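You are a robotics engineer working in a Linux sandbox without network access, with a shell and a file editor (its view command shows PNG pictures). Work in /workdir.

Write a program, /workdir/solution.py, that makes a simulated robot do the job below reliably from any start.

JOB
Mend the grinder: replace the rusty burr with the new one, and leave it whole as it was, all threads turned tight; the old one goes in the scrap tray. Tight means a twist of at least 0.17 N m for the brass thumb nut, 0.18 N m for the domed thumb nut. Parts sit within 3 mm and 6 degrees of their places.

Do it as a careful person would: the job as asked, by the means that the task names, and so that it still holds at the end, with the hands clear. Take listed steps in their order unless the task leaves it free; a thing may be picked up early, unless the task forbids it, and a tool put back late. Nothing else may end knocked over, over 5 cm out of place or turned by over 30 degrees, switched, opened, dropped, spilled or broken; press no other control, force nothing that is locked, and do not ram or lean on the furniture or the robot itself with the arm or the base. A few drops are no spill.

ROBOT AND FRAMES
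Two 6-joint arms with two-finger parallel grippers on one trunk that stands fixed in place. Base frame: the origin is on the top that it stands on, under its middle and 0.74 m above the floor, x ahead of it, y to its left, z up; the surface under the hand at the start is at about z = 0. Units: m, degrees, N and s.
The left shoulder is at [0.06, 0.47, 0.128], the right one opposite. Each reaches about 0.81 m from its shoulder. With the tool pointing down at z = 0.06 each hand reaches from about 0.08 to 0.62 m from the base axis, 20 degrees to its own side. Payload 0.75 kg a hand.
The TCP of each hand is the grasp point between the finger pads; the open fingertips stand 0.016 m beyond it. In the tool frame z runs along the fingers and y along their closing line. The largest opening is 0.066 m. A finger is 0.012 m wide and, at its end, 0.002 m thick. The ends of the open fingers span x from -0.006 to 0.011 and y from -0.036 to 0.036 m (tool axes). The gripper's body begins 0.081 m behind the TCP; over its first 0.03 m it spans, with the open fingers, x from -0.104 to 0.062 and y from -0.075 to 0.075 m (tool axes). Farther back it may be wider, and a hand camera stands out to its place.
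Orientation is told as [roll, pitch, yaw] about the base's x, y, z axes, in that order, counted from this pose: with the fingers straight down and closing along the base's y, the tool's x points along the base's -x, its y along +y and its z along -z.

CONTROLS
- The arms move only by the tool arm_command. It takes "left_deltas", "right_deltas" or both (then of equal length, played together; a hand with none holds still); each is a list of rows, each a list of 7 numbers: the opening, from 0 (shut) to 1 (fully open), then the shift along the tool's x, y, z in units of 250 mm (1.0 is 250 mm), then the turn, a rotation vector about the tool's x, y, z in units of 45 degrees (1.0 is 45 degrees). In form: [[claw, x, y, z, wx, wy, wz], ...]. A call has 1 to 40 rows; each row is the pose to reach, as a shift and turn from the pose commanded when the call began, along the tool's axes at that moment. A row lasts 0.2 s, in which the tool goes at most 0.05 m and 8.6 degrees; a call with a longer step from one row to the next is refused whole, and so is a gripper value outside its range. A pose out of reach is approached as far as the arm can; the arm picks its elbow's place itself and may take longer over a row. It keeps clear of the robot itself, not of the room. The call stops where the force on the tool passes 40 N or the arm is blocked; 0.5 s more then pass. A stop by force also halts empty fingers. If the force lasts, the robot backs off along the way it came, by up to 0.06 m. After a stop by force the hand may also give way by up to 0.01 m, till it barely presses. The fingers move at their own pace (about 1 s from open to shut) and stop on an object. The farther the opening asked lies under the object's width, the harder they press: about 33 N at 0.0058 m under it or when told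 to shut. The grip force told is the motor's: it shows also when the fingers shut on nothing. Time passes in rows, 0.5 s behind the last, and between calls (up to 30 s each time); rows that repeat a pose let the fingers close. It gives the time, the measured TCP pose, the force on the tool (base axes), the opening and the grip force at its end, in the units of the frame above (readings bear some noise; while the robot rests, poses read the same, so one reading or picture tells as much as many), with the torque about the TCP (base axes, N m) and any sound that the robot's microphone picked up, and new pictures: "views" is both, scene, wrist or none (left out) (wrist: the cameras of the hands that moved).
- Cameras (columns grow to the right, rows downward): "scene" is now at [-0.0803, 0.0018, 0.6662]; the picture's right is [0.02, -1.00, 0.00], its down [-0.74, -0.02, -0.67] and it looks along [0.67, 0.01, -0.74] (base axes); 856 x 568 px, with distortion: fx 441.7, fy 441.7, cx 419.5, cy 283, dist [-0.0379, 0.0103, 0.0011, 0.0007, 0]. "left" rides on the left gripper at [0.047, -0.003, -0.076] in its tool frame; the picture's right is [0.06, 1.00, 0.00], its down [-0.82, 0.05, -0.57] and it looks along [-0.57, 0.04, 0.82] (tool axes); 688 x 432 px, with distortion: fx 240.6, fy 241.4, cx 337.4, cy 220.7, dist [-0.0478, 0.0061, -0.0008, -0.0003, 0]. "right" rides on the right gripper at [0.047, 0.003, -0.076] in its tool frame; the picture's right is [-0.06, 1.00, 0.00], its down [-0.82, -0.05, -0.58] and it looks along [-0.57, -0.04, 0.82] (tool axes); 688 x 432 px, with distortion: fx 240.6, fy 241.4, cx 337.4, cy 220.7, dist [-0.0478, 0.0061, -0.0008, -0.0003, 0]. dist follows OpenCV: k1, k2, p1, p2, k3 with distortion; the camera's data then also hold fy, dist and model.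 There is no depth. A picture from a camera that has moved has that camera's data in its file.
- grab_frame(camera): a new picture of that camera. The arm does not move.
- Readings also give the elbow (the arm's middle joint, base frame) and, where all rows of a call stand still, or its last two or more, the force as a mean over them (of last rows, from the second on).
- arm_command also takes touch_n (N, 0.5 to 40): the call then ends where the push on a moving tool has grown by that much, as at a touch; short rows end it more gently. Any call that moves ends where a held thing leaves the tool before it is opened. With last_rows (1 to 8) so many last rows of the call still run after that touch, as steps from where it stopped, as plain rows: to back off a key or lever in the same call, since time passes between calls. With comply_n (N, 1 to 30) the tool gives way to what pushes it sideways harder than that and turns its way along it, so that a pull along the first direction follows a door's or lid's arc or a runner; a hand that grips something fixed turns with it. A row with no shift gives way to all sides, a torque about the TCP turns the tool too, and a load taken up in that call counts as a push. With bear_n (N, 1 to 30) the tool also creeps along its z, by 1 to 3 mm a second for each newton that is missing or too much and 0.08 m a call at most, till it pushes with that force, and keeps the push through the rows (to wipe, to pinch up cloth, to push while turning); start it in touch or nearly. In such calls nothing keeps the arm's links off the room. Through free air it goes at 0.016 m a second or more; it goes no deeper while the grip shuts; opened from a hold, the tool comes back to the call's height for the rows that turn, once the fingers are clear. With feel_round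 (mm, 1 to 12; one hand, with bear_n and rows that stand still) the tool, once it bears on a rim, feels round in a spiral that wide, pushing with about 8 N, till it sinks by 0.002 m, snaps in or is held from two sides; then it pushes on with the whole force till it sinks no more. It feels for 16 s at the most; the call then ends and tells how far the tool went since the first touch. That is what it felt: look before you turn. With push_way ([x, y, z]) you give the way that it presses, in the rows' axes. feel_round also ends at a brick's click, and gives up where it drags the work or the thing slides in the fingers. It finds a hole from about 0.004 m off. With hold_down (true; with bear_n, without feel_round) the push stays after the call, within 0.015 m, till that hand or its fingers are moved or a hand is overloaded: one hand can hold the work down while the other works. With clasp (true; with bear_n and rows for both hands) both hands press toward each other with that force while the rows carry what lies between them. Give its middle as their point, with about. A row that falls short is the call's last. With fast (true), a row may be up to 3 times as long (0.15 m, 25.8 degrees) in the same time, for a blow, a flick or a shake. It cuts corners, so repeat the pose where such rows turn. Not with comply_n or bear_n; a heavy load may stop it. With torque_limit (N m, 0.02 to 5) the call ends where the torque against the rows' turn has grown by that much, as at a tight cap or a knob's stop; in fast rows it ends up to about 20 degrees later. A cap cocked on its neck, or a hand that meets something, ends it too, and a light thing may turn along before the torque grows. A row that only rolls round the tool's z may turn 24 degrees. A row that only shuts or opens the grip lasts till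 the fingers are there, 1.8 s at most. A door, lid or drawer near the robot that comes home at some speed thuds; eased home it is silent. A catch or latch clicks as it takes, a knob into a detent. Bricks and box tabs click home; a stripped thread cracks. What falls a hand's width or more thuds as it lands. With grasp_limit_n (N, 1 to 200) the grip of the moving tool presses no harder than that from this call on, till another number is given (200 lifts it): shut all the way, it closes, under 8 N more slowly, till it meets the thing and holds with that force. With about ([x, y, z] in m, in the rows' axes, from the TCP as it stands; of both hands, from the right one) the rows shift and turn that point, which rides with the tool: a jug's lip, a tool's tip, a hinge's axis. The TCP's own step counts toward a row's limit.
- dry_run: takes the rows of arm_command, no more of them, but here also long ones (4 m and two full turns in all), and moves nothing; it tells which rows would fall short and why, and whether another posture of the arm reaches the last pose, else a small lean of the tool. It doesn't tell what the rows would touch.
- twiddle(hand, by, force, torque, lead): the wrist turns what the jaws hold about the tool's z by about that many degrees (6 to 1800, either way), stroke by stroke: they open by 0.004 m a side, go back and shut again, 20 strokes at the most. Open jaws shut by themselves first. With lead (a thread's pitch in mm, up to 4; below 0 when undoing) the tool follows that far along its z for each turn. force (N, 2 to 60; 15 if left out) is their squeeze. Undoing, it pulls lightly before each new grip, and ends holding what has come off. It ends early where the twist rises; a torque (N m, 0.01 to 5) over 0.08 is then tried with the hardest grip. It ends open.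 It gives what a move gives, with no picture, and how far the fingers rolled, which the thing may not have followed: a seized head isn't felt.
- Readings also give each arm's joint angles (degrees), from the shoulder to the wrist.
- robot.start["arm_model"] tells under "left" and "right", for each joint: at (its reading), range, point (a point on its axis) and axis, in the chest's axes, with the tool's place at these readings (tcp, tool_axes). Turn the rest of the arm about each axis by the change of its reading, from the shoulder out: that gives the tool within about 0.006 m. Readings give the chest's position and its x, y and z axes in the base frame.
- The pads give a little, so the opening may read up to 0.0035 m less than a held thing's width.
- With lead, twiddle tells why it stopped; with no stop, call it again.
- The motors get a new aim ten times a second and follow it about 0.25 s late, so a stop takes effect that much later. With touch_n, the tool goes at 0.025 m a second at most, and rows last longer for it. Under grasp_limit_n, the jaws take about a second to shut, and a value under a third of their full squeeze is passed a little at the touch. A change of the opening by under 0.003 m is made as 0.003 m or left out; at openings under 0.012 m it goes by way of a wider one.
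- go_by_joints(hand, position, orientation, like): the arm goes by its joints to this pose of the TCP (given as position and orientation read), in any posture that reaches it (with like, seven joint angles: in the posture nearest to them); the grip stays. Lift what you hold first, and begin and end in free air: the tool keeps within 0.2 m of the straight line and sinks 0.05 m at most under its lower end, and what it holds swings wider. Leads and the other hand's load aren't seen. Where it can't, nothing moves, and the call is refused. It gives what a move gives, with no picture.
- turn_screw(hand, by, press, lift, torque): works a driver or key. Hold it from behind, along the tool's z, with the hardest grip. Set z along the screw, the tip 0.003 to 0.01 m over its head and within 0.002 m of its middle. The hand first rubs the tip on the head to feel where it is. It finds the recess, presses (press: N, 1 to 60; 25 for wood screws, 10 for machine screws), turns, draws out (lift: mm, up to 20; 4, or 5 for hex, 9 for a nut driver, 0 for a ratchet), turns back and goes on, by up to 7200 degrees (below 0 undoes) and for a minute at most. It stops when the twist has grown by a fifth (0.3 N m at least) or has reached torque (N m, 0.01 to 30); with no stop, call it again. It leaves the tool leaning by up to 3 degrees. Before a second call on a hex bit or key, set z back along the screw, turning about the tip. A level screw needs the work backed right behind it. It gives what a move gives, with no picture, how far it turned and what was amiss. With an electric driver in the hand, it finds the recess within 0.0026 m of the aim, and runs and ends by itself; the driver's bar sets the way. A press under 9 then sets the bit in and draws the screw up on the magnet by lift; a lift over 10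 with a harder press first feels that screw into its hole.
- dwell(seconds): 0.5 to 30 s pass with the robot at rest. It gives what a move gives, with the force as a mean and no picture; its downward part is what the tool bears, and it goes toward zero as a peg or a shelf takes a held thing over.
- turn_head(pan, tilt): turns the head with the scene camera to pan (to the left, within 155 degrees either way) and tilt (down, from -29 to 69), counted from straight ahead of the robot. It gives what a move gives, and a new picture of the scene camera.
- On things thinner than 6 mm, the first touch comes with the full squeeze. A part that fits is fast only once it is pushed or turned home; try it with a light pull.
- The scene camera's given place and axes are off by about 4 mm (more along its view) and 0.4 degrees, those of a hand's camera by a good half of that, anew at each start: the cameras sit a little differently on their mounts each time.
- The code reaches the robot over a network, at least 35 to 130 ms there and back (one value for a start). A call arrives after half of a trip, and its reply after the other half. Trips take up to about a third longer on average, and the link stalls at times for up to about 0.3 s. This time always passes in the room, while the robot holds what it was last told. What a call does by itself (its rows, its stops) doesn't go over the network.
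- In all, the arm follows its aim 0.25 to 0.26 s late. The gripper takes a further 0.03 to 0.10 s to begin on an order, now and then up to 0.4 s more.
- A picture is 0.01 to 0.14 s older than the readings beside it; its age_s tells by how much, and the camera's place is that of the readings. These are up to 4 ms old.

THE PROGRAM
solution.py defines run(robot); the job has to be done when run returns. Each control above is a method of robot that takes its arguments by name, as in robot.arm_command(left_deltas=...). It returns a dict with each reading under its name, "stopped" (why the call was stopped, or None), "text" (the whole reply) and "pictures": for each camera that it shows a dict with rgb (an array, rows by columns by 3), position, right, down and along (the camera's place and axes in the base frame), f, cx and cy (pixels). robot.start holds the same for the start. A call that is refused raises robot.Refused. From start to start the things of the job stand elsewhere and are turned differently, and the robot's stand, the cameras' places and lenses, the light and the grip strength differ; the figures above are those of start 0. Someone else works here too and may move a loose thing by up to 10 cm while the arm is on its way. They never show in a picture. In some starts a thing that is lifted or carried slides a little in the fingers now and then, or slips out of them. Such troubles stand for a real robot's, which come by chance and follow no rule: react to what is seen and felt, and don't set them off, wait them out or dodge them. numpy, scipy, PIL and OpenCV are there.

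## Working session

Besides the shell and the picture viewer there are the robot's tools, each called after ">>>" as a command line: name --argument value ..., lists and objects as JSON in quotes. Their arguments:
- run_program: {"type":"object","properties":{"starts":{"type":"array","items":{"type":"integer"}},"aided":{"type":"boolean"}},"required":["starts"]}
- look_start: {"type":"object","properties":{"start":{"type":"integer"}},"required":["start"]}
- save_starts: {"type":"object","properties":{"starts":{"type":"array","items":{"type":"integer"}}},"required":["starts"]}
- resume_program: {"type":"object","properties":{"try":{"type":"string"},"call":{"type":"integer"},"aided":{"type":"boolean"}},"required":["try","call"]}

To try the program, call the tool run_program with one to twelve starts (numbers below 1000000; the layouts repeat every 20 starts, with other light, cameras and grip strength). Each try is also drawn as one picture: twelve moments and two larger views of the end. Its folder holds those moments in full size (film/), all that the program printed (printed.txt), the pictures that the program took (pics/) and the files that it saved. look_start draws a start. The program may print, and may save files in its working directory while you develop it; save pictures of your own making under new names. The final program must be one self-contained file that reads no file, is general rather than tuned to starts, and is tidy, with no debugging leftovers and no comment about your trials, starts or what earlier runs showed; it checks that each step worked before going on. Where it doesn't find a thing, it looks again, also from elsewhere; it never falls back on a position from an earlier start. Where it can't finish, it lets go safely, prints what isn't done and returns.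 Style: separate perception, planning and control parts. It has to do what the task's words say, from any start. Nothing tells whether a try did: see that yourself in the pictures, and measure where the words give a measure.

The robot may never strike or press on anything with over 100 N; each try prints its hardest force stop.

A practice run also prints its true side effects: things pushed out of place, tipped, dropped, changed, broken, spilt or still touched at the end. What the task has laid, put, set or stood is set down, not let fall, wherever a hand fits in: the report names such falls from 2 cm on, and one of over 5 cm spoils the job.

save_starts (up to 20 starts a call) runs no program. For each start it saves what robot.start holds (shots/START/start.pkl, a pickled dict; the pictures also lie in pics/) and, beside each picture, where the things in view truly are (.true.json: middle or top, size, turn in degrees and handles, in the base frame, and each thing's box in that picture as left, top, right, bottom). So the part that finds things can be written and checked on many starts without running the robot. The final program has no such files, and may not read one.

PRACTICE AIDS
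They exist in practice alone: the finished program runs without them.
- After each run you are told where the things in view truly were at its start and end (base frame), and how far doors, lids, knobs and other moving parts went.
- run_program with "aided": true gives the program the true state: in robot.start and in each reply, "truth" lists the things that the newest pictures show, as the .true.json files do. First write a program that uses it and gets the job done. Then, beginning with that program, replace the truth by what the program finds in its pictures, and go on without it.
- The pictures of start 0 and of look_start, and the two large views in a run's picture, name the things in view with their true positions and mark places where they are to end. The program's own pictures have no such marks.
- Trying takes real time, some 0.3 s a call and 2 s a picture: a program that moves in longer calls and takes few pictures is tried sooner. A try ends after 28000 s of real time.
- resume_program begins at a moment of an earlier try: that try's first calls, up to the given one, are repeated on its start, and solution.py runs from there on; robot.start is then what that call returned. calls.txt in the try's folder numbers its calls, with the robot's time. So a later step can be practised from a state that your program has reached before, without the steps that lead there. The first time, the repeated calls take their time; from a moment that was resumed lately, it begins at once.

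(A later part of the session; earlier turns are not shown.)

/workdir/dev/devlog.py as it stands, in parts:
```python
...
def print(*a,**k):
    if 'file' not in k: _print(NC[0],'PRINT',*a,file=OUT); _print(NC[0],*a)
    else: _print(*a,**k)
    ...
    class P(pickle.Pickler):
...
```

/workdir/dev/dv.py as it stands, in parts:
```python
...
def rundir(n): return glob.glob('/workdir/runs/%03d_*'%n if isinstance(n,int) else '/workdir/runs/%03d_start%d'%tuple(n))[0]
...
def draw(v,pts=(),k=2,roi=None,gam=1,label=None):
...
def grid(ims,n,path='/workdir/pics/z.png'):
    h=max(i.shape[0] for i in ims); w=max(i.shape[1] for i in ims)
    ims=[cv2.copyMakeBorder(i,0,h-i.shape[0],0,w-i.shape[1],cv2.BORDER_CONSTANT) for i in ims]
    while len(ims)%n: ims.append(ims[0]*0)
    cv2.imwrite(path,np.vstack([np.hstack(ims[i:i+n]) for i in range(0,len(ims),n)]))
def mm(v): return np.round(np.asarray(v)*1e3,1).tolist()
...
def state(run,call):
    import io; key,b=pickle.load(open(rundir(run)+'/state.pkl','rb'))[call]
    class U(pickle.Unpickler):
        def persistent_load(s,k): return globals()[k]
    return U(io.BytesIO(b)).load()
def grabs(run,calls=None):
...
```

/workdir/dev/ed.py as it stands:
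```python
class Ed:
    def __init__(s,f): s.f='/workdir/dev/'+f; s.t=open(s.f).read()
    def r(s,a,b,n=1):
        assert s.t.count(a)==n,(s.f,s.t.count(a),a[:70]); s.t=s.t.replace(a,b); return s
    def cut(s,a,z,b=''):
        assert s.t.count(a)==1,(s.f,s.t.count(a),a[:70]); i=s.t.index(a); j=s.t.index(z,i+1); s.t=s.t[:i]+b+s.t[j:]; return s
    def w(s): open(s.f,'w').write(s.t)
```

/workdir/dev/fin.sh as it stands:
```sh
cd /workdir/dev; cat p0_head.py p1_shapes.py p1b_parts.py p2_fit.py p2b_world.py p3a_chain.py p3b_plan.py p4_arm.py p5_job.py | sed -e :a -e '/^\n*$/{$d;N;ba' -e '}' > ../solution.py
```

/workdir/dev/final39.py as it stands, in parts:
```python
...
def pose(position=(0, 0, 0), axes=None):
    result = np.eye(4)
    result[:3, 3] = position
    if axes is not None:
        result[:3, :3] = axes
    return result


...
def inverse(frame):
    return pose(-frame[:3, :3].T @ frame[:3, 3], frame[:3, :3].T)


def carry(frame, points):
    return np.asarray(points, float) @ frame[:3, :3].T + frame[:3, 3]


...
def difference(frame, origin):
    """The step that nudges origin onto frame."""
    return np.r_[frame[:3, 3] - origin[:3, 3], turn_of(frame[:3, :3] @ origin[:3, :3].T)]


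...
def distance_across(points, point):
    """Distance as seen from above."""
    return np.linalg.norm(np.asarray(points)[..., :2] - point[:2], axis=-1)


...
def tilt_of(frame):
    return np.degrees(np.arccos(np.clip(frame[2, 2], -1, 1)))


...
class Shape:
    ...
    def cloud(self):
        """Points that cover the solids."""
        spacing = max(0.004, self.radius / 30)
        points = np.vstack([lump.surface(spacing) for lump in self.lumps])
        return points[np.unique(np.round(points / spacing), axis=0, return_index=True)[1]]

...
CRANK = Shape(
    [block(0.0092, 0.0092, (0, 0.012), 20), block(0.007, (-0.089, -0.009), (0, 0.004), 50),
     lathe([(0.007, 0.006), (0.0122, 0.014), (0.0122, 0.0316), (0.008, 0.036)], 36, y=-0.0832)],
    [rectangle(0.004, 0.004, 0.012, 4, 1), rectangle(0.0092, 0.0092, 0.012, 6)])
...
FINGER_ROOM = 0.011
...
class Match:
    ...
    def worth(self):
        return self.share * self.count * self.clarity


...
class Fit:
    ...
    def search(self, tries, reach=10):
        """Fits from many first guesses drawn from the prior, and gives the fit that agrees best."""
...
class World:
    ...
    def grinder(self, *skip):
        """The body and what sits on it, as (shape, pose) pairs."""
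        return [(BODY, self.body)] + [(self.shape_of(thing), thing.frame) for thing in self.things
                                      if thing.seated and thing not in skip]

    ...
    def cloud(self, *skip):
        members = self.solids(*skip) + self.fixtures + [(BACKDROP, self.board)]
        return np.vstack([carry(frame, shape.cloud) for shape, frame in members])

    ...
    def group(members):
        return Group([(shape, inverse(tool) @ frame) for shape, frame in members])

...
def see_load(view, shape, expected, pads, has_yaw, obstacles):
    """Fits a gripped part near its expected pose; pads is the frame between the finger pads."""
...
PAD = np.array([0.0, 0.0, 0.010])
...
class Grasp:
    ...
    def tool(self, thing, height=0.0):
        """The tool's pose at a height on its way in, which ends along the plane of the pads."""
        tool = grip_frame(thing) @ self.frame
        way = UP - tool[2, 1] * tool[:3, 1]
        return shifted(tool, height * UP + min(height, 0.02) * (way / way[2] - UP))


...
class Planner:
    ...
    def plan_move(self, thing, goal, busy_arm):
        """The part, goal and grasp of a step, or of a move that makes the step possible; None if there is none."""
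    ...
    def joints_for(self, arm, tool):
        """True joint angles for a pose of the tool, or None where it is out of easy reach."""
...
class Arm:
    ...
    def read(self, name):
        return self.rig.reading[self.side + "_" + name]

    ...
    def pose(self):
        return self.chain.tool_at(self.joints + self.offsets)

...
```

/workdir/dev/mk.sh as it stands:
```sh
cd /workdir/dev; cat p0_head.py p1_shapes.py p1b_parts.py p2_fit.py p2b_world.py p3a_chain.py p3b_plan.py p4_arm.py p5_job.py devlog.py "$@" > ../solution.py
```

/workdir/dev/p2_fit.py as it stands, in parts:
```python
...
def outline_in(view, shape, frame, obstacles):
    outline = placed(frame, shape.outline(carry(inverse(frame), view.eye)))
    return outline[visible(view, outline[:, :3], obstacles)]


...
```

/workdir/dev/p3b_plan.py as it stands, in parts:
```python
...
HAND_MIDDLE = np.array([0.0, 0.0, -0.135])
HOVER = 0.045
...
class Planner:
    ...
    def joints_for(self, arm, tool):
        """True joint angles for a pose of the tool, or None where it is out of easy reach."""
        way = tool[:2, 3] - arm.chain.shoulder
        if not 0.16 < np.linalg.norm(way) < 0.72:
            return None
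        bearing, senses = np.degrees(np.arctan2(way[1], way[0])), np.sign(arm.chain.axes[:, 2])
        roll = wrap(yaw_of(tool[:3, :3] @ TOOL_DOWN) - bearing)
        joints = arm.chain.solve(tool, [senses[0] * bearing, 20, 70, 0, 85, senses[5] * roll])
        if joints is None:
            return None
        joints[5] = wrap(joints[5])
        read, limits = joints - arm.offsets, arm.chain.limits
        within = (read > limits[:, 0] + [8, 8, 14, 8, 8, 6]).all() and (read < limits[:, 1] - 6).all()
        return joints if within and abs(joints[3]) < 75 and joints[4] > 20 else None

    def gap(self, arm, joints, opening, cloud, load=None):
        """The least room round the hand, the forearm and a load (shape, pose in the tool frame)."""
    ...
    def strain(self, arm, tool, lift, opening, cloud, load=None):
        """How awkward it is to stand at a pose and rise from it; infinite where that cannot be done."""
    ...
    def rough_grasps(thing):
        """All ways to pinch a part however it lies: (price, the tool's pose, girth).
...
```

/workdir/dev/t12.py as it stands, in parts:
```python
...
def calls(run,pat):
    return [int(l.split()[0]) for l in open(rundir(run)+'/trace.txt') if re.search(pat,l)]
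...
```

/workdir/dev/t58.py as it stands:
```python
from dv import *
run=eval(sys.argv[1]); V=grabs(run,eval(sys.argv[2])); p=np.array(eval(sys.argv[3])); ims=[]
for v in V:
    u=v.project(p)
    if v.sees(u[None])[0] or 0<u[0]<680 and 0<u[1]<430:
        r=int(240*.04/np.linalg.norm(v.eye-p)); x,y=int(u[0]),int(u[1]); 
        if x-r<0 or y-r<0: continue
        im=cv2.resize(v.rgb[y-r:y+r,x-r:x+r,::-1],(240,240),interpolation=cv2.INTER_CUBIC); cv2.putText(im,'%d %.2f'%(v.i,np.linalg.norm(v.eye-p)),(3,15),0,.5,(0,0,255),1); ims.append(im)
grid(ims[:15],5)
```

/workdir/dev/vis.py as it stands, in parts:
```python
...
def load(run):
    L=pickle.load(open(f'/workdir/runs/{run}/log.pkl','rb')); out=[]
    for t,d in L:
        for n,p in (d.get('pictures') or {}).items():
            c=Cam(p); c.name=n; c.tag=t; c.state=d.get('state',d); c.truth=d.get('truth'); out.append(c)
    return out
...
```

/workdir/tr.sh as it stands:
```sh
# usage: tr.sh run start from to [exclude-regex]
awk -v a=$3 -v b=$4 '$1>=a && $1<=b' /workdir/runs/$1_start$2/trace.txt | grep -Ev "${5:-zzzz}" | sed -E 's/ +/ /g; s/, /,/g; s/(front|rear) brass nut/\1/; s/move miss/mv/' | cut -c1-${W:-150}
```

```bash
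cd /workdir/dev; export OMP_NUM_THREADS=1 OPENBLAS_NUM_THREADS=1; sed -n '/^class Match/,/^def edge_maps/p' p2_fit.py | head -120; cat > t67.py <<'E'
from dv import *
V=grabs((41,117),[1262,1265]); w=state((41,117),1247); ims=[]
for v in V:
    T=v.frame@inverse(v.d['mount']); fits=v.d['fits']
    print([(mm((inverse(T)@f[2])[:3,3]),round(f[3],2),f[4]) for f in fits])
    ims.append(draw(v,[outline_in(v,CRANK,fits[i][2],[]) for i in (0,1)],k=2,gam=.6,roi=(100,80,420,330)))
grid(ims,2)
E
python t67.py
```

```text
class Match:
    """The result of an outline fit."""
    frame: np.ndarray
    covariance: np.ndarray
    share: float = 0.0      # of the outline's samples that lie on an edge,
    count: int = 0          # their number, and
    clarity: float = 0.0    # how clear these edges are

    def worth(self):
        return self.share * self.count * self.clarity


@dataclass
class Fit:
    """Moves a shape from its expected pose, held by a prior covariance, till its outline lies on edges."""
    view: View
    shape: Shape
    expected: np.ndarray
    prior: np.ndarray
    obstacles: list = ()

    def scan(self, frame, reach):
        outline = outline_in(self.view, self.shape, frame, self.obstacles)
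        return Scan(self.view, outline, frame[:3, 3], reach) if len(outline) >= 8 else None

    def refine(self, frame, reaches):
        """Draws the outline from a first guess onto the strongest edges within ever shorter reaches."""
        stiffness = np.linalg.inv(self.prior)
        for reach in reaches:
            scan = self.scan(frame, reach)
            if scan is None:
                return Match(frame, self.prior)
            slope, (edges, clarity) = scan.slope, scan.strongest()
            drift, step = difference(frame, self.expected), np.zeros(6)
            for scale in (reach / 2, reach / 3, reach / 4, reach / 5, reach / 5):
                weight = (clarity > 0) / (1 + ((slope @ step - edges) / scale) ** 2) ** 2 / max(0.6, reach / 2) ** 2
                information = slope.T @ (slope * weight[:, None]) + stiffness
                step = np.linalg.solve(information, slope.T @ (weight * edges) - stiffness @ drift)
            frame = nudged(frame, step)
        agree = (clarity > 0) & (np.abs(slope @ step - edges) < 0.7)
        count = int(agree.sum())
        return Match(frame, np.linalg.inv(information), agree.mean(), count, clarity[agree].sum() / max(count, 1))

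    def rivals(self, frame, tries=600, keep=4):
        """Poses near a fit that suit more edges, faint ones too: a strong edge may have lured the outline."""
        scan = self.scan(frame, 10)
        if scan is None:
            return []
        slope, stiffness, drift = scan.slope, np.linalg.inv(self.prior), difference(frame, self.expected)
        squares = (slope[:, :, None] * slope[:, None]).reshape(-1, 36)
        scatter = np.linalg.inv(0.22 * squares.mean(0).reshape(6, 6) + stiffness / 4)
        steps = np.random.default_rng(0).multivariate_normal(np.zeros(6), scatter, tries)
        for scale in (3, 3, 2, 2, 1.5, 1.5, 1, 1):
            edges = scan.nearest(steps @ slope.T)
            weight = 1 / (1 + ((steps @ slope.T - edges) / scale) ** 2) ** 2 / 0.6 ** 2
            steps = np.linalg.solve((weight @ squares).reshape(-1, 6, 6) + stiffness,
                                    ((weight * edges) @ slope - stiffness @ drift)[..., None])[..., 0]
        offsets = steps @ slope.T
        scores, best = np.exp(-(offsets - scan.nearest(offsets)) ** 2).sum(1), []
        while len(best) < keep and scores.max() > 0:
            best.append(np.argmax(scores))
            scores[np.abs(offsets - offsets[best[-1]]).max(1) < 2] = 0
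        return [nudged(frame, steps[index]) for index in best]

    def search(self, tries, reach=10):
        """Fits from many first guesses drawn from the prior, and gives the fit that agrees best."""
        draws = np.random.default_rng(0).multivariate_normal(np.zeros(6), self.prior, tries)
        draws[0] = 0
        stages = [stage for stage in (10, 10, 7, 5, 3, 2) if stage <= reach]
        best = max((self.refine(nudged(self.expected, draw), stages) for draw in draws), key=Match.worth)
        best = self.refine(best.frame, (2, 1.5))
        for _ in range(2):
            rivals = self.rivals(best.frame) if best.share < 0.88 else []
            rival = max((self.refine(frame, (1.5, 1.5)) for frame in rivals), key=Match.worth, default=best)
            if rival.worth() < 1.05 * best.worth():
                break
            best = rival
        return best


def edge_maps(view, tolerance):
[([-0.2, 0.0, 20.0], np.float64(0.76), 48), ([0.3, -0.0, 19.0], np.float64(0.71), 44), ([-0.7, 0.0, 20.8], np.float64(0.72), 46), ([-1.5, 0.0, 22.2], np.float64(0.68), 44), ([3.3, -1.3, 34.0], np.float64(0.35), 25), ([-1.2, 0.2, 19.2], np.float64(0.55), 36), ([-0.5, -0.1, 19.4], np.float64(0.59), 37), ([-0.6, -0.0, 20.9], np.float64(0.66), 42), ([1.1, -0.1, 19.2], np.float64(0.43), 27)]
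[([0.1, 0.1, 19.6], np.float64(0.52), 33), ([0.8, 0.0, 17.6], np.float64(0.56), 35), ([-0.5, 0.1, 20.7], np.float64(0.56), 36), ([-5.3, 0.2, 24.2], np.float64(0.55), 37), ([-4.3, 0.2, 26.3], np.float64(0.54), 36), ([-1.4, -0.7, 19.5], np.float64(0.42), 27), ([-1.8, 0.2, 20.2], np.float64(0.42), 26), ([0.2, 0.2, 20.2], np.float64(0.48), 31), ([1.6, 0.2, 19.7], np.float64(0.4), 25)]
```

View /workdir/pics/z.png

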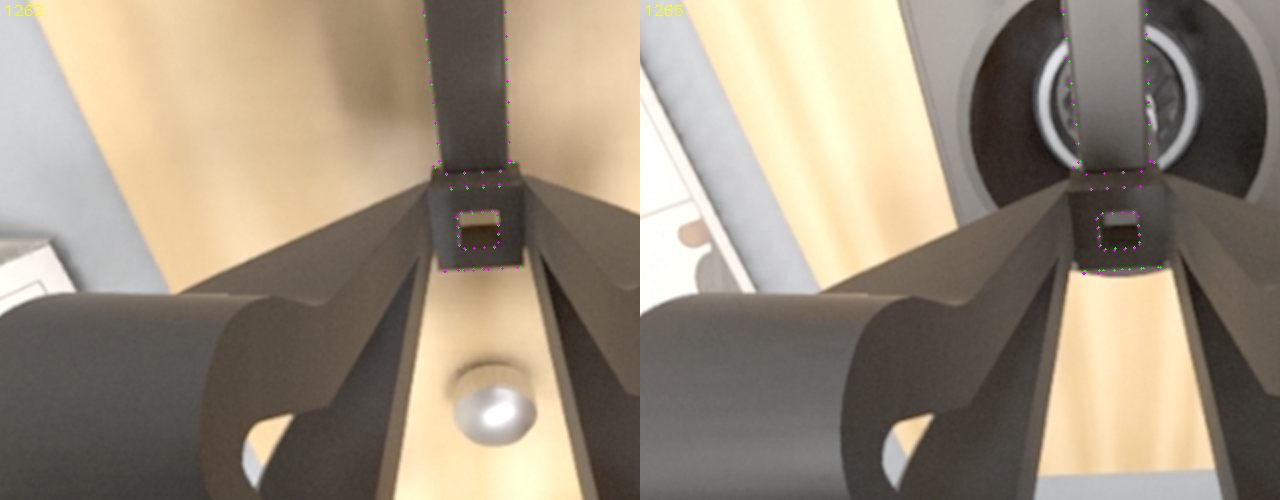

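```bash
cd /workdir/dev; show(){ awk -v k="$3" '/BRING/{on=($0 ~ k && $0 ~ /seat/)} on && /load|lowered|wiggle/' ../runs/$1_start$2/trace.txt | sed -E 's/ +/ /g; s/, /,/g; s/ yaw.*//' | cut -c1-115 | head -${4:-9}; echo; }; show 041 106 "new burr"; show 041 109 "new burr"; show 040 95 "new burr"; show 040 94 hopper; show 041 116 "new burr" 8
```

```text
451 load 0.71/46#0 H [12.3,-0.4,39.3] rel [-1.0,213.8,-63.0] [-0.1,0.7,0.0] TRUE d=[4,3,0] tilt 0
454 load 0.71/47#0 H [13.6,-0.4,37.9] rel [-2.4,-0.9,88.3] [0.6,0.7,-30.4] TRUE d=[2,3,1] tilt 1
459 load 0.67/44#0 H [14.1,-0.0,37.3] rel [0.4,-0.3,85.0] [0.3,-0.6,-30.5] TRUE d=[2,3,2] tilt 2
470 lowered 65.7 p [298.2,-36.7,202.5] F [0.5,-1.7,9.2] Tz -0.03 w 20.9/33
471 load 0.68/45#1 H [15.1,0.1,36.6] rel [0.7,-0.2,66.0] [0.8,0.1,-30.3] TRUE d=[1,4,2] tilt 1
474 load 0.70/46#2 H [15.1,0.1,36.7] rel [0.8,-0.7,76.2] [0.6,-0.2,-30.5] TRUE d=[1,4,2] tilt 1
478 load 0.70/46#1 H [15.3,0.1,36.5] rel [-0.1,0.7,71.1] [0.3,0.4,-30.3] TRUE d=[2,4,2] tilt 1
484 lowered 65.9 p [297.5,-37.7,202.4] F [0.0,0.1,8.4] Tz -0.05 w 20.9/33
485 load 0.68/44#2 H [16.8,0.2,35.6] rel [0.2,-0.3,66.0] [1.6,0.7,-30.4] TRUE d=[2,5,2] tilt 0

414 load 0.73/48#1 H [2.2,-0.1,36.7] rel [24.7,168.1,-57.9] [1.5,1.8,0.1] TRUE d=[0,4,4] tilt 1
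417 load 0.72/46#6 H [2.7,-0.0,36.4] rel [-0.7,-0.5,85.9] [0.6,0.3,3.5] TRUE d=[4,4,2] tilt 3
422 load 0.71/46#1 H [2.7,0.0,36.3] rel [-0.4,0.6,85.5] [-0.1,-0.0,3.4] TRUE d=[4,3,3] tilt 3
435 lowered 44.1 p [303.0,65.7,177.6] F [-1.5,2.0,12.3] Tz 0.0 w 20.6/33
436 load 0.67/41#7 H [5.8,0.1,35.7] rel [-3.0,2.7,44.8] [4.8,5.1,3.0] TRUE d=[5,3,3] tilt 4
440 load 0.65/41#3 H [5.5,-0.4,35.3] rel [-3.4,3.2,52.5] [3.7,5.1,2.6] TRUE d=[3,4,3] tilt 3
446 lowered 44.7 p [302.1,65.9,177.4] F [-3.9,6.4,15.7] Tz 0.0 w 20.6/33
447 load 0.60/39#8 H [10.1,-0.2,34.3] rel [-3.6,3.0,45.0] [4.8,5.3,3.8] TRUE d=[3,3,3] tilt 5
455 wiggle False p [302.1,66.1,177.0] F [-5.1,7.9,-2.4] Tz -0.03 w 20.6/33

426 load 0.69/45#0 H [12.0,0.3,38.5] rel [-9.3,-147.9,-61.2] [-0.7,0.9,-0.1] 
429 load 0.74/48#1 H [12.6,-0.0,37.7] rel [-0.5,0.4,86.0] [-0.9,-0.4,-1.2] 
432 load 0.75/51#1 H [14.2,0.3,41.4] rel [-0.0,-0.4,80.9] [-0.6,1.1,-1.8] 
445 lowered 42.9 p [295.3,58.0,183.6] F [0.2,0.9,8.3] Tz -0.02 w 20.9/33
446 load 0.60/41#7 H [16.0,0.2,41.5] rel [-0.9,-0.3,42.1] [-3.3,2.3,-1.5] 
450 load 0.64/44#1 H [15.3,0.3,42.0] rel [-0.5,-0.5,48.7] [-2.8,1.8,-1.5] 
453 load 0.66/45#0 H [16.1,0.2,40.8] rel [-1.0,-1.3,47.3] [-0.1,0.0,-1.7] 
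456 load 0.68/46#1 H [15.5,0.3,41.7] rel [-0.0,0.8,48.0] [0.4,0.1,-1.7] 
460 lowered 31.2 p [294.7,56.5,172.3] F [-2.1,-2.7,12.7] Tz -0.03 w 20.9/33

453 load 0.56/78#2 H [-0.3,0.0,51.6] rel [66.4,194.1,-62.1] [-0.6,-0.1,0.8] 
456 load 0.67/94#7 H [-0.2,-0.0,51.7] rel [-0.1,-0.3,86.5] [0.8,-0.3,0.8] 
460 load 0.66/93#8 H [-0.3,-0.0,51.7] rel [-0.0,0.9,85.4] [0.0,0.1,1.1] 
462 load 0.72/102#7 H [0.1,-0.0,56.4] rel [0.9,0.7,48.8] [0.5,-0.0,1.4] 
483 lowered 2.0 p [296.9,62.3,155.4] F [1.0,-1.9,6.3] Tz -0.05 w 20.0/34
484 load 0.69/87#3 H [0.5,-0.3,58.5] rel [0.5,-0.2,0.4] [0.2,0.2,0.3] 

469 load 0.64/39#0 H [1.8,-0.2,38.1] rel [133.8,10.1,-60.1] [-0.2,1.6,0.2] TRUE d=[-5,-2,0] tilt 0
472 load 0.79/49#7 H [3.1,0.1,37.2] rel [0.8,1.7,88.7] [1.5,0.0,-90.9] TRUE d=[-3,0,2] tilt 2
474 load 0.77/48#0 H [3.5,-0.1,36.8] rel [-0.0,0.7,86.3] [0.5,0.6,-91.5] TRUE d=[-4,0,2] tilt 2
484 lowered 65.3 p [290.6,57.6,199.3] F [-0.7,-0.5,9.9] Tz 0.02 w 20.8/33
485 load 0.77/48#0 H [3.8,-0.1,36.8] rel [-0.3,1.3,65.4] [0.2,0.0,-90.9] TRUE d=[-3,1,2] tilt 3
488 load 0.78/49#0 H [4.1,-0.2,36.5] rel [-0.9,3.4,73.7] [0.3,0.8,-91.0] TRUE d=[-4,1,2] tilt 3
493 load 0.76/47#2 H [3.8,-0.1,36.7] rel [0.9,0.3,68.4] [-0.2,-0.2,-90.7] TRUE d=[-4,1,2] tilt 3
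497 load 0.74/46#2 H [3.8,-0.2,36.7] rel [-1.0,0.2,67.9] [0.1,0.5,-91.4] TRUE d=[-4,1,2] tilt 3
```

```bash
cd /workdir/dev; export OMP_NUM_THREADS=1 OPENBLAS_NUM_THREADS=1; python - <<'E'
import glob,re,numpy as np
for f in sorted(glob.glob('/workdir/runs/04[01]*/trace.txt')):
    ctx=None; out={}
    for l in open(f):
        m=re.search(r'BRING (\w+).* (seat|aside|tray) t',l)
        if m: ctx=(m.group(1),l.split()[0]) if m.group(2)=='seat' else None
        if 'Setback' in l: ctx=None
        m=re.search(r'lowered (\S+)',l)
        if m and ctx: out.setdefault(ctx,[]).append(round(float(m.group(1))))
    print(f.split('/')[3][2:],' '.join('%s:%s'%(k[0][:3],v) for k,v in out.items() if len(v)>1))
E
cat > t68.py <<'E'
from dv import *
import time
run=eval(sys.argv[1]); S=pickle.load(open(rundir(run)+'/state.pkl','rb'))
for c in eval(sys.argv[2]):
    c=max(k for k,v in S.items() if k<=c and v[0][-1] in('seat','aside','tray')); print(c,S[c][0])
    w=state(run,c); P=w.planner; W=w.world; P.turnings={}
    th=[t for t in W.things if t.name.startswith(sys.argv[3])][0]
    if th.frame is None: th.frame=th.last
    print(mm(th.frame[:3,3]),round(tilt_of(th.frame)),th.frame[:3,2].round(2),'rel body',mm((inverse(W.body)@th.frame)[:3,3]))
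    t=time.time(); p=P.plan_move(th,'aside',None); print(p and (p[0].name,p[1],p[2].arm.side,P.joints_for(p[2].arm,p[2].tool(p[0])).round()),'%.0fs'%(time.time()-t))
E
python t68.py "(41,112)" "[300]" front; W=150 sh ../tr.sh 041 113 712 1020 "feel|move|mv |fix|guesses|roll|travel|None|load|sight|WITHD|FIND|pull|lowered|survey|take_in" | head -40
```

```text
0_start72 fro:[9, 6] cra:[9, 9, 0]
0_start80 
0_start81 
0_start88 
0_start89 cra:[9, 9, 1]
0_start90 
0_start91 
0_start94 
0_start95 new:[43, 31, 0]
0_start96 new:[63, 0]
0_start98 
0_start99 
1_start101 
1_start104 new:[64, 1]
1_start106 new:[66, 66, 3]
1_start109 new:[44, 45, 3]
1_start111 
1_start112 hop:[25, 0]
1_start113 new:[66, 1]
1_start116 new:[65, 66, 67, 66, 65, 63] new:[67, 66, 1]
1_start117 cra:[17, -5]
1_start118 
248 ('rear brass nut', 'aside')
[123.6, 383.7, 12.2] 89 [1.   0.02 0.01] rel body [-161.2, 324.4, 0.2]
None 0s
712 PRINT Setback: the front slipped out of the hand
722 recognise front ([179,46,14],90,63) TRUE d=[7,-2,2] tilt 90 yaw 154.0
722 BRING front seat t 1209.2
722 PRINT Setback: the front cannot be reached where it lies
760 recognise front ([177,48,13],91,64) TRUE d=[6,0,1] tilt 90 yaw 154.0
760 BRING front seat t 1351.0
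760 PRINT Setback: the front cannot be reached where it lies
805 recognise front ([178,48,11],89,64) TRUE d=[6,0,-1] tilt 90 yaw 154.0
805 BRING front seat t 1521.8
805 PRINT Setback: the front cannot be reached where it lies
860 recognise front ([177,47,13],89,64) TRUE d=[6,0,1] tilt 90 yaw 154.0
860 BRING front seat t 1733.8
860 PRINT Setback: the front cannot be reached where it lies
994 recognise front ([174,49,12],90,62) TRUE d=[2,1,0] tilt 90 yaw 154.0
994 BRING front seat t 2311.7
994 TAKE front left lean 28 t 2311.7
1013 PRINT Setback: the front slipped out of the hand
```

```bash
cd /workdir/dev; export OMP_NUM_THREADS=1 OPENBLAS_NUM_THREADS=1; python t58.py "(41,112)" "range(620,660)" "[0.132,0.383,0.012]"; cat > t69.py <<'E'
from dv import *
w=state((41,112),248); P=w.planner; W=w.world; th=W.nuts[0]; arm=w.arms[0]; cloud=W.cloud()
src=open('p3b_plan.py').read().replace('0.16 < np.linalg.norm(way)','0.09 < np.linalg.norm(way)'); exec(src); P.__class__=Planner
n=0
for price,tool,girth in sorted(P.rough_grasps(th),key=lambda o:o[0]):
    j=P.joints_for(arm,tool)
    if j is not None: print(round(price),j.round(),round(girth,3),round(P.gap(arm,j,girth+FINGER_ROOM,cloud),4),P.strain(arm,tool,HOVER,girth+FINGER_ROOM,cloud), distance_across(carry(tool,HAND_MIDDLE),arm.chain.shoulder).round(2)); n+=1
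    if n>14: break
E
python t69.py
```

```text
124 [  20.    8.  143.   16.   75. -170.] 0.024 -0.0055 inf 0.2
154 [ 22.  -1. 148.  15.  69.  13.] 0.024 -0.0056 inf 0.18
154 [  22.   -1.  148.   15.   69. -166.] 0.024 -0.0056 inf 0.18
184 [ 26. -10. 152.  14.  64.  18.] 0.024 -0.0074 inf 0.17
193 [  27.  -13.  153.   13.   62. -160.] 0.024 -0.0083 inf 0.16
223 [ 33. -22. 157.  10.  57.  28.] 0.024 -0.0148 inf 0.14
268 [ 49. -34. 163.   0.  51.  51.] 0.024 -0.0206 inf 0.11
268 [  49.  -35.  163.   -0.   51. -129.] 0.024 -0.0206 inf 0.11
313 [ 77. -41. 167. -19.  52. -90.] 0.024 -0.0315 inf 0.09
325 [ -19.   -3.  161.   33.   66. -164.] 0.02 -0.0314 inf 0.12
328 [ 50. -35. 163.   0.  52. 142.] 0.014 -0.0206 inf 0.11
328 [ 50. -35. 163.  -0.  52. -38.] 0.014 -0.0206 inf 0.11
328 [   1.    4.  151.   25.   70. -166.] 0.026 -0.0102 inf 0.17
328 [ 24. -46. 169.  17.  51. 105.] 0.014 -0.0314 inf 0.09
328 [ 63. -21. 157.  -8.  58. -21.] 0.014 -0.0121 inf 0.14
```

View /workdir/pics/z.png

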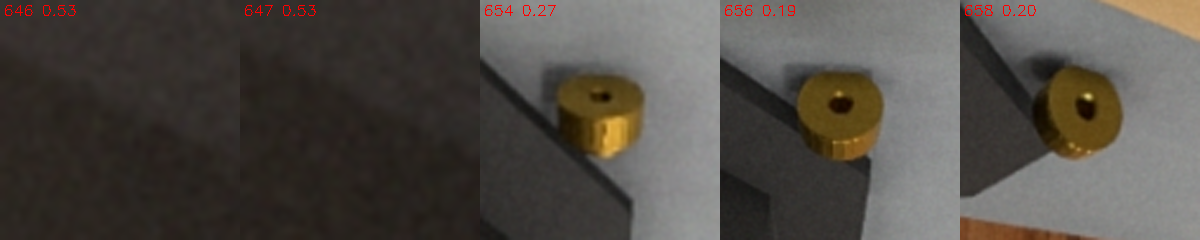

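```bash
cd /workdir/dev; export OMP_NUM_THREADS=1 OPENBLAS_NUM_THREADS=1; cat > t70.py <<'E'
from dv import *
import re
for run in eval(sys.argv[1]):
    S=pickle.load(open(rundir(run)+'/state.pkl','rb')); calls={}; ctx=None
    for l in open(rundir(run)+'/trace.txt'):
        m=re.search(r'TAKE (.*) (left|right) lean',l)
        if m: ctx=(m.group(1),max(k for k in S if k<=int(l.split()[0])))
        if ' load ' in l: calls[int(l.split()[0])]=ctx+(re.search(r'TRUE.*tilt \d+|$',l).group(0),)
    st={}; n=0
    for v in grabs(run,set(calls)):
        name,c,tr=calls[v.i]
        if c not in st: st[c]=state(run,c)
        W=st[c].world; th=[t for t in W.things if t.name==name][0]; kind=th.kind
        T=v.frame@inverse(v.d['mount']); pads=T@pose(PAD); G=[f[1] for f in v.d['fits'][-9:]]
        M=[see_load(v,kind.shape,g,pads,bool(kind.yaws),W.grinder(th)) for g in G]
        t0=np.array([1,.94,.94,.88,.82,.9,.9,.9,.9]); w=np.array([m.worth() for m in M]); d=np.array([np.linalg.norm(difference(m.frame,g)[:3]) for m,g in zip(M,G)])
        a=np.argmax(t0**2*w); b=np.argmax((t0-30*np.maximum(d-.002,0))**2*w); n+=1
        if np.linalg.norm(difference(M[a].frame,M[b].frame)[:3])>.0015: print(run[1],v.i,name[:5],'exp',mm((inverse(T)@G[0])[:3,3]),'old',mm((inverse(T)@M[a].frame)[:3,3]),'%.2f'%M[a].share,'new',mm((inverse(T)@M[b].frame)[:3,3]),'%.2f'%M[b].share,tr[5:])
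    print(run,n)
E
python t70.py "[(41,117),(41,116),(40,94),(40,95),(40,99)]" > /tmp/a.txt & python t70.py "[(41,101),(41,106),(41,109),(41,113),(40,81),(40,80)]" > /tmp/b.txt; wait; cat /tmp/a.txt /tmp/b.txt | sed 's/, /,/g'
```

```text
117 1265 crank exp [-0.2,0.0,20.0] old [-5.3,0.2,24.2] 0.55 new [0.8,0.0,17.6] 0.56 d=[-2,5,-6] tilt 1
117 1453 domed exp [-3.6,0.4,6.0] old [-4.5,-0.0,9.0] 0.52 new [-3.0,0.1,4.0] 0.47 d=[0,-1,4] tilt 96
(41,117) 69
116 607 new b exp [-0.3,0.7,39.1] old [3.1,0.1,36.5] 0.80 new [0.8,-0.1,38.5] 0.75 d=[-3,-1,2] tilt 0
(41,116) 64
(40,94) 39
(40,95) 42
(40,99) 39
101 496 rear  exp [-4.7,0.6,18.8] old [-4.3,-0.0,21.3] 0.74 new [-4.7,-0.1,18.2] 0.69 d=[6,1,-4] tilt 90
(41,101) 45
106 391 rusty exp [-0.9,-0.4,39.7] old [-2.7,-0.4,39.8] 0.65 new [0.2,-0.2,37.4] 0.63 d=[5,1,0] tilt 0
(41,106) 52
109 414 new b exp [-1.1,0.2,38.9] old [2.2,-0.1,36.7] 0.73 new [-0.1,0.2,38.7] 0.65 d=[0,4,4] tilt 1
(41,109) 46
113 463 rusty exp [5.5,0.1,39.4] old [6.8,0.3,38.0] 0.58 new [5.1,0.1,39.7] 0.52 d=[4,-2,4] tilt 1
(41,113) 51
81 501 hoppe exp [14.0,0.0,51.5] old [16.7,-0.4,47.1] 0.49 new [14.5,0.4,50.9] 0.45 
(40,81) 38
(40,80) 36
```

```bash
cd /workdir/dev; python - <<'E'
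from ed import Ed
Ed('p5_job.py').r("        for attempt in range(6):\n","        for attempt in range(9):\n").w()
E
sh fin.sh; python unused.py; awk 'length>120' ../solution.py; diff final39.py ../solution.py; grep -niE "open\(|pickle|truth|trial|debug|todo|earlier|start [0-9]" ../solution.py; cp ../solution.py final42.py
```

```text
local outline {'eye'}
undefined set()
1966,1968c1966,1969
<             progress = (before - self.height_over(arm, frame)) / step
<             idle = idle + 1 if progress < 0.25 else 0
<             if stopped or arm.read("wrist_force")[2] + self.load.kind.weight > (7 if progress < 0.5 else 14):
---
>             height = self.height_over(arm, frame)
>             idle = idle + 1 if before - height < step / 4 else 0
>             enough = 7 if before - height < step / 2 or height < 0.002 else 14
>             if stopped or arm.read("wrist_force")[2] + self.load.kind.weight > enough:
2052c2053
<         for attempt in range(6):
---
>         for attempt in range(9):
```

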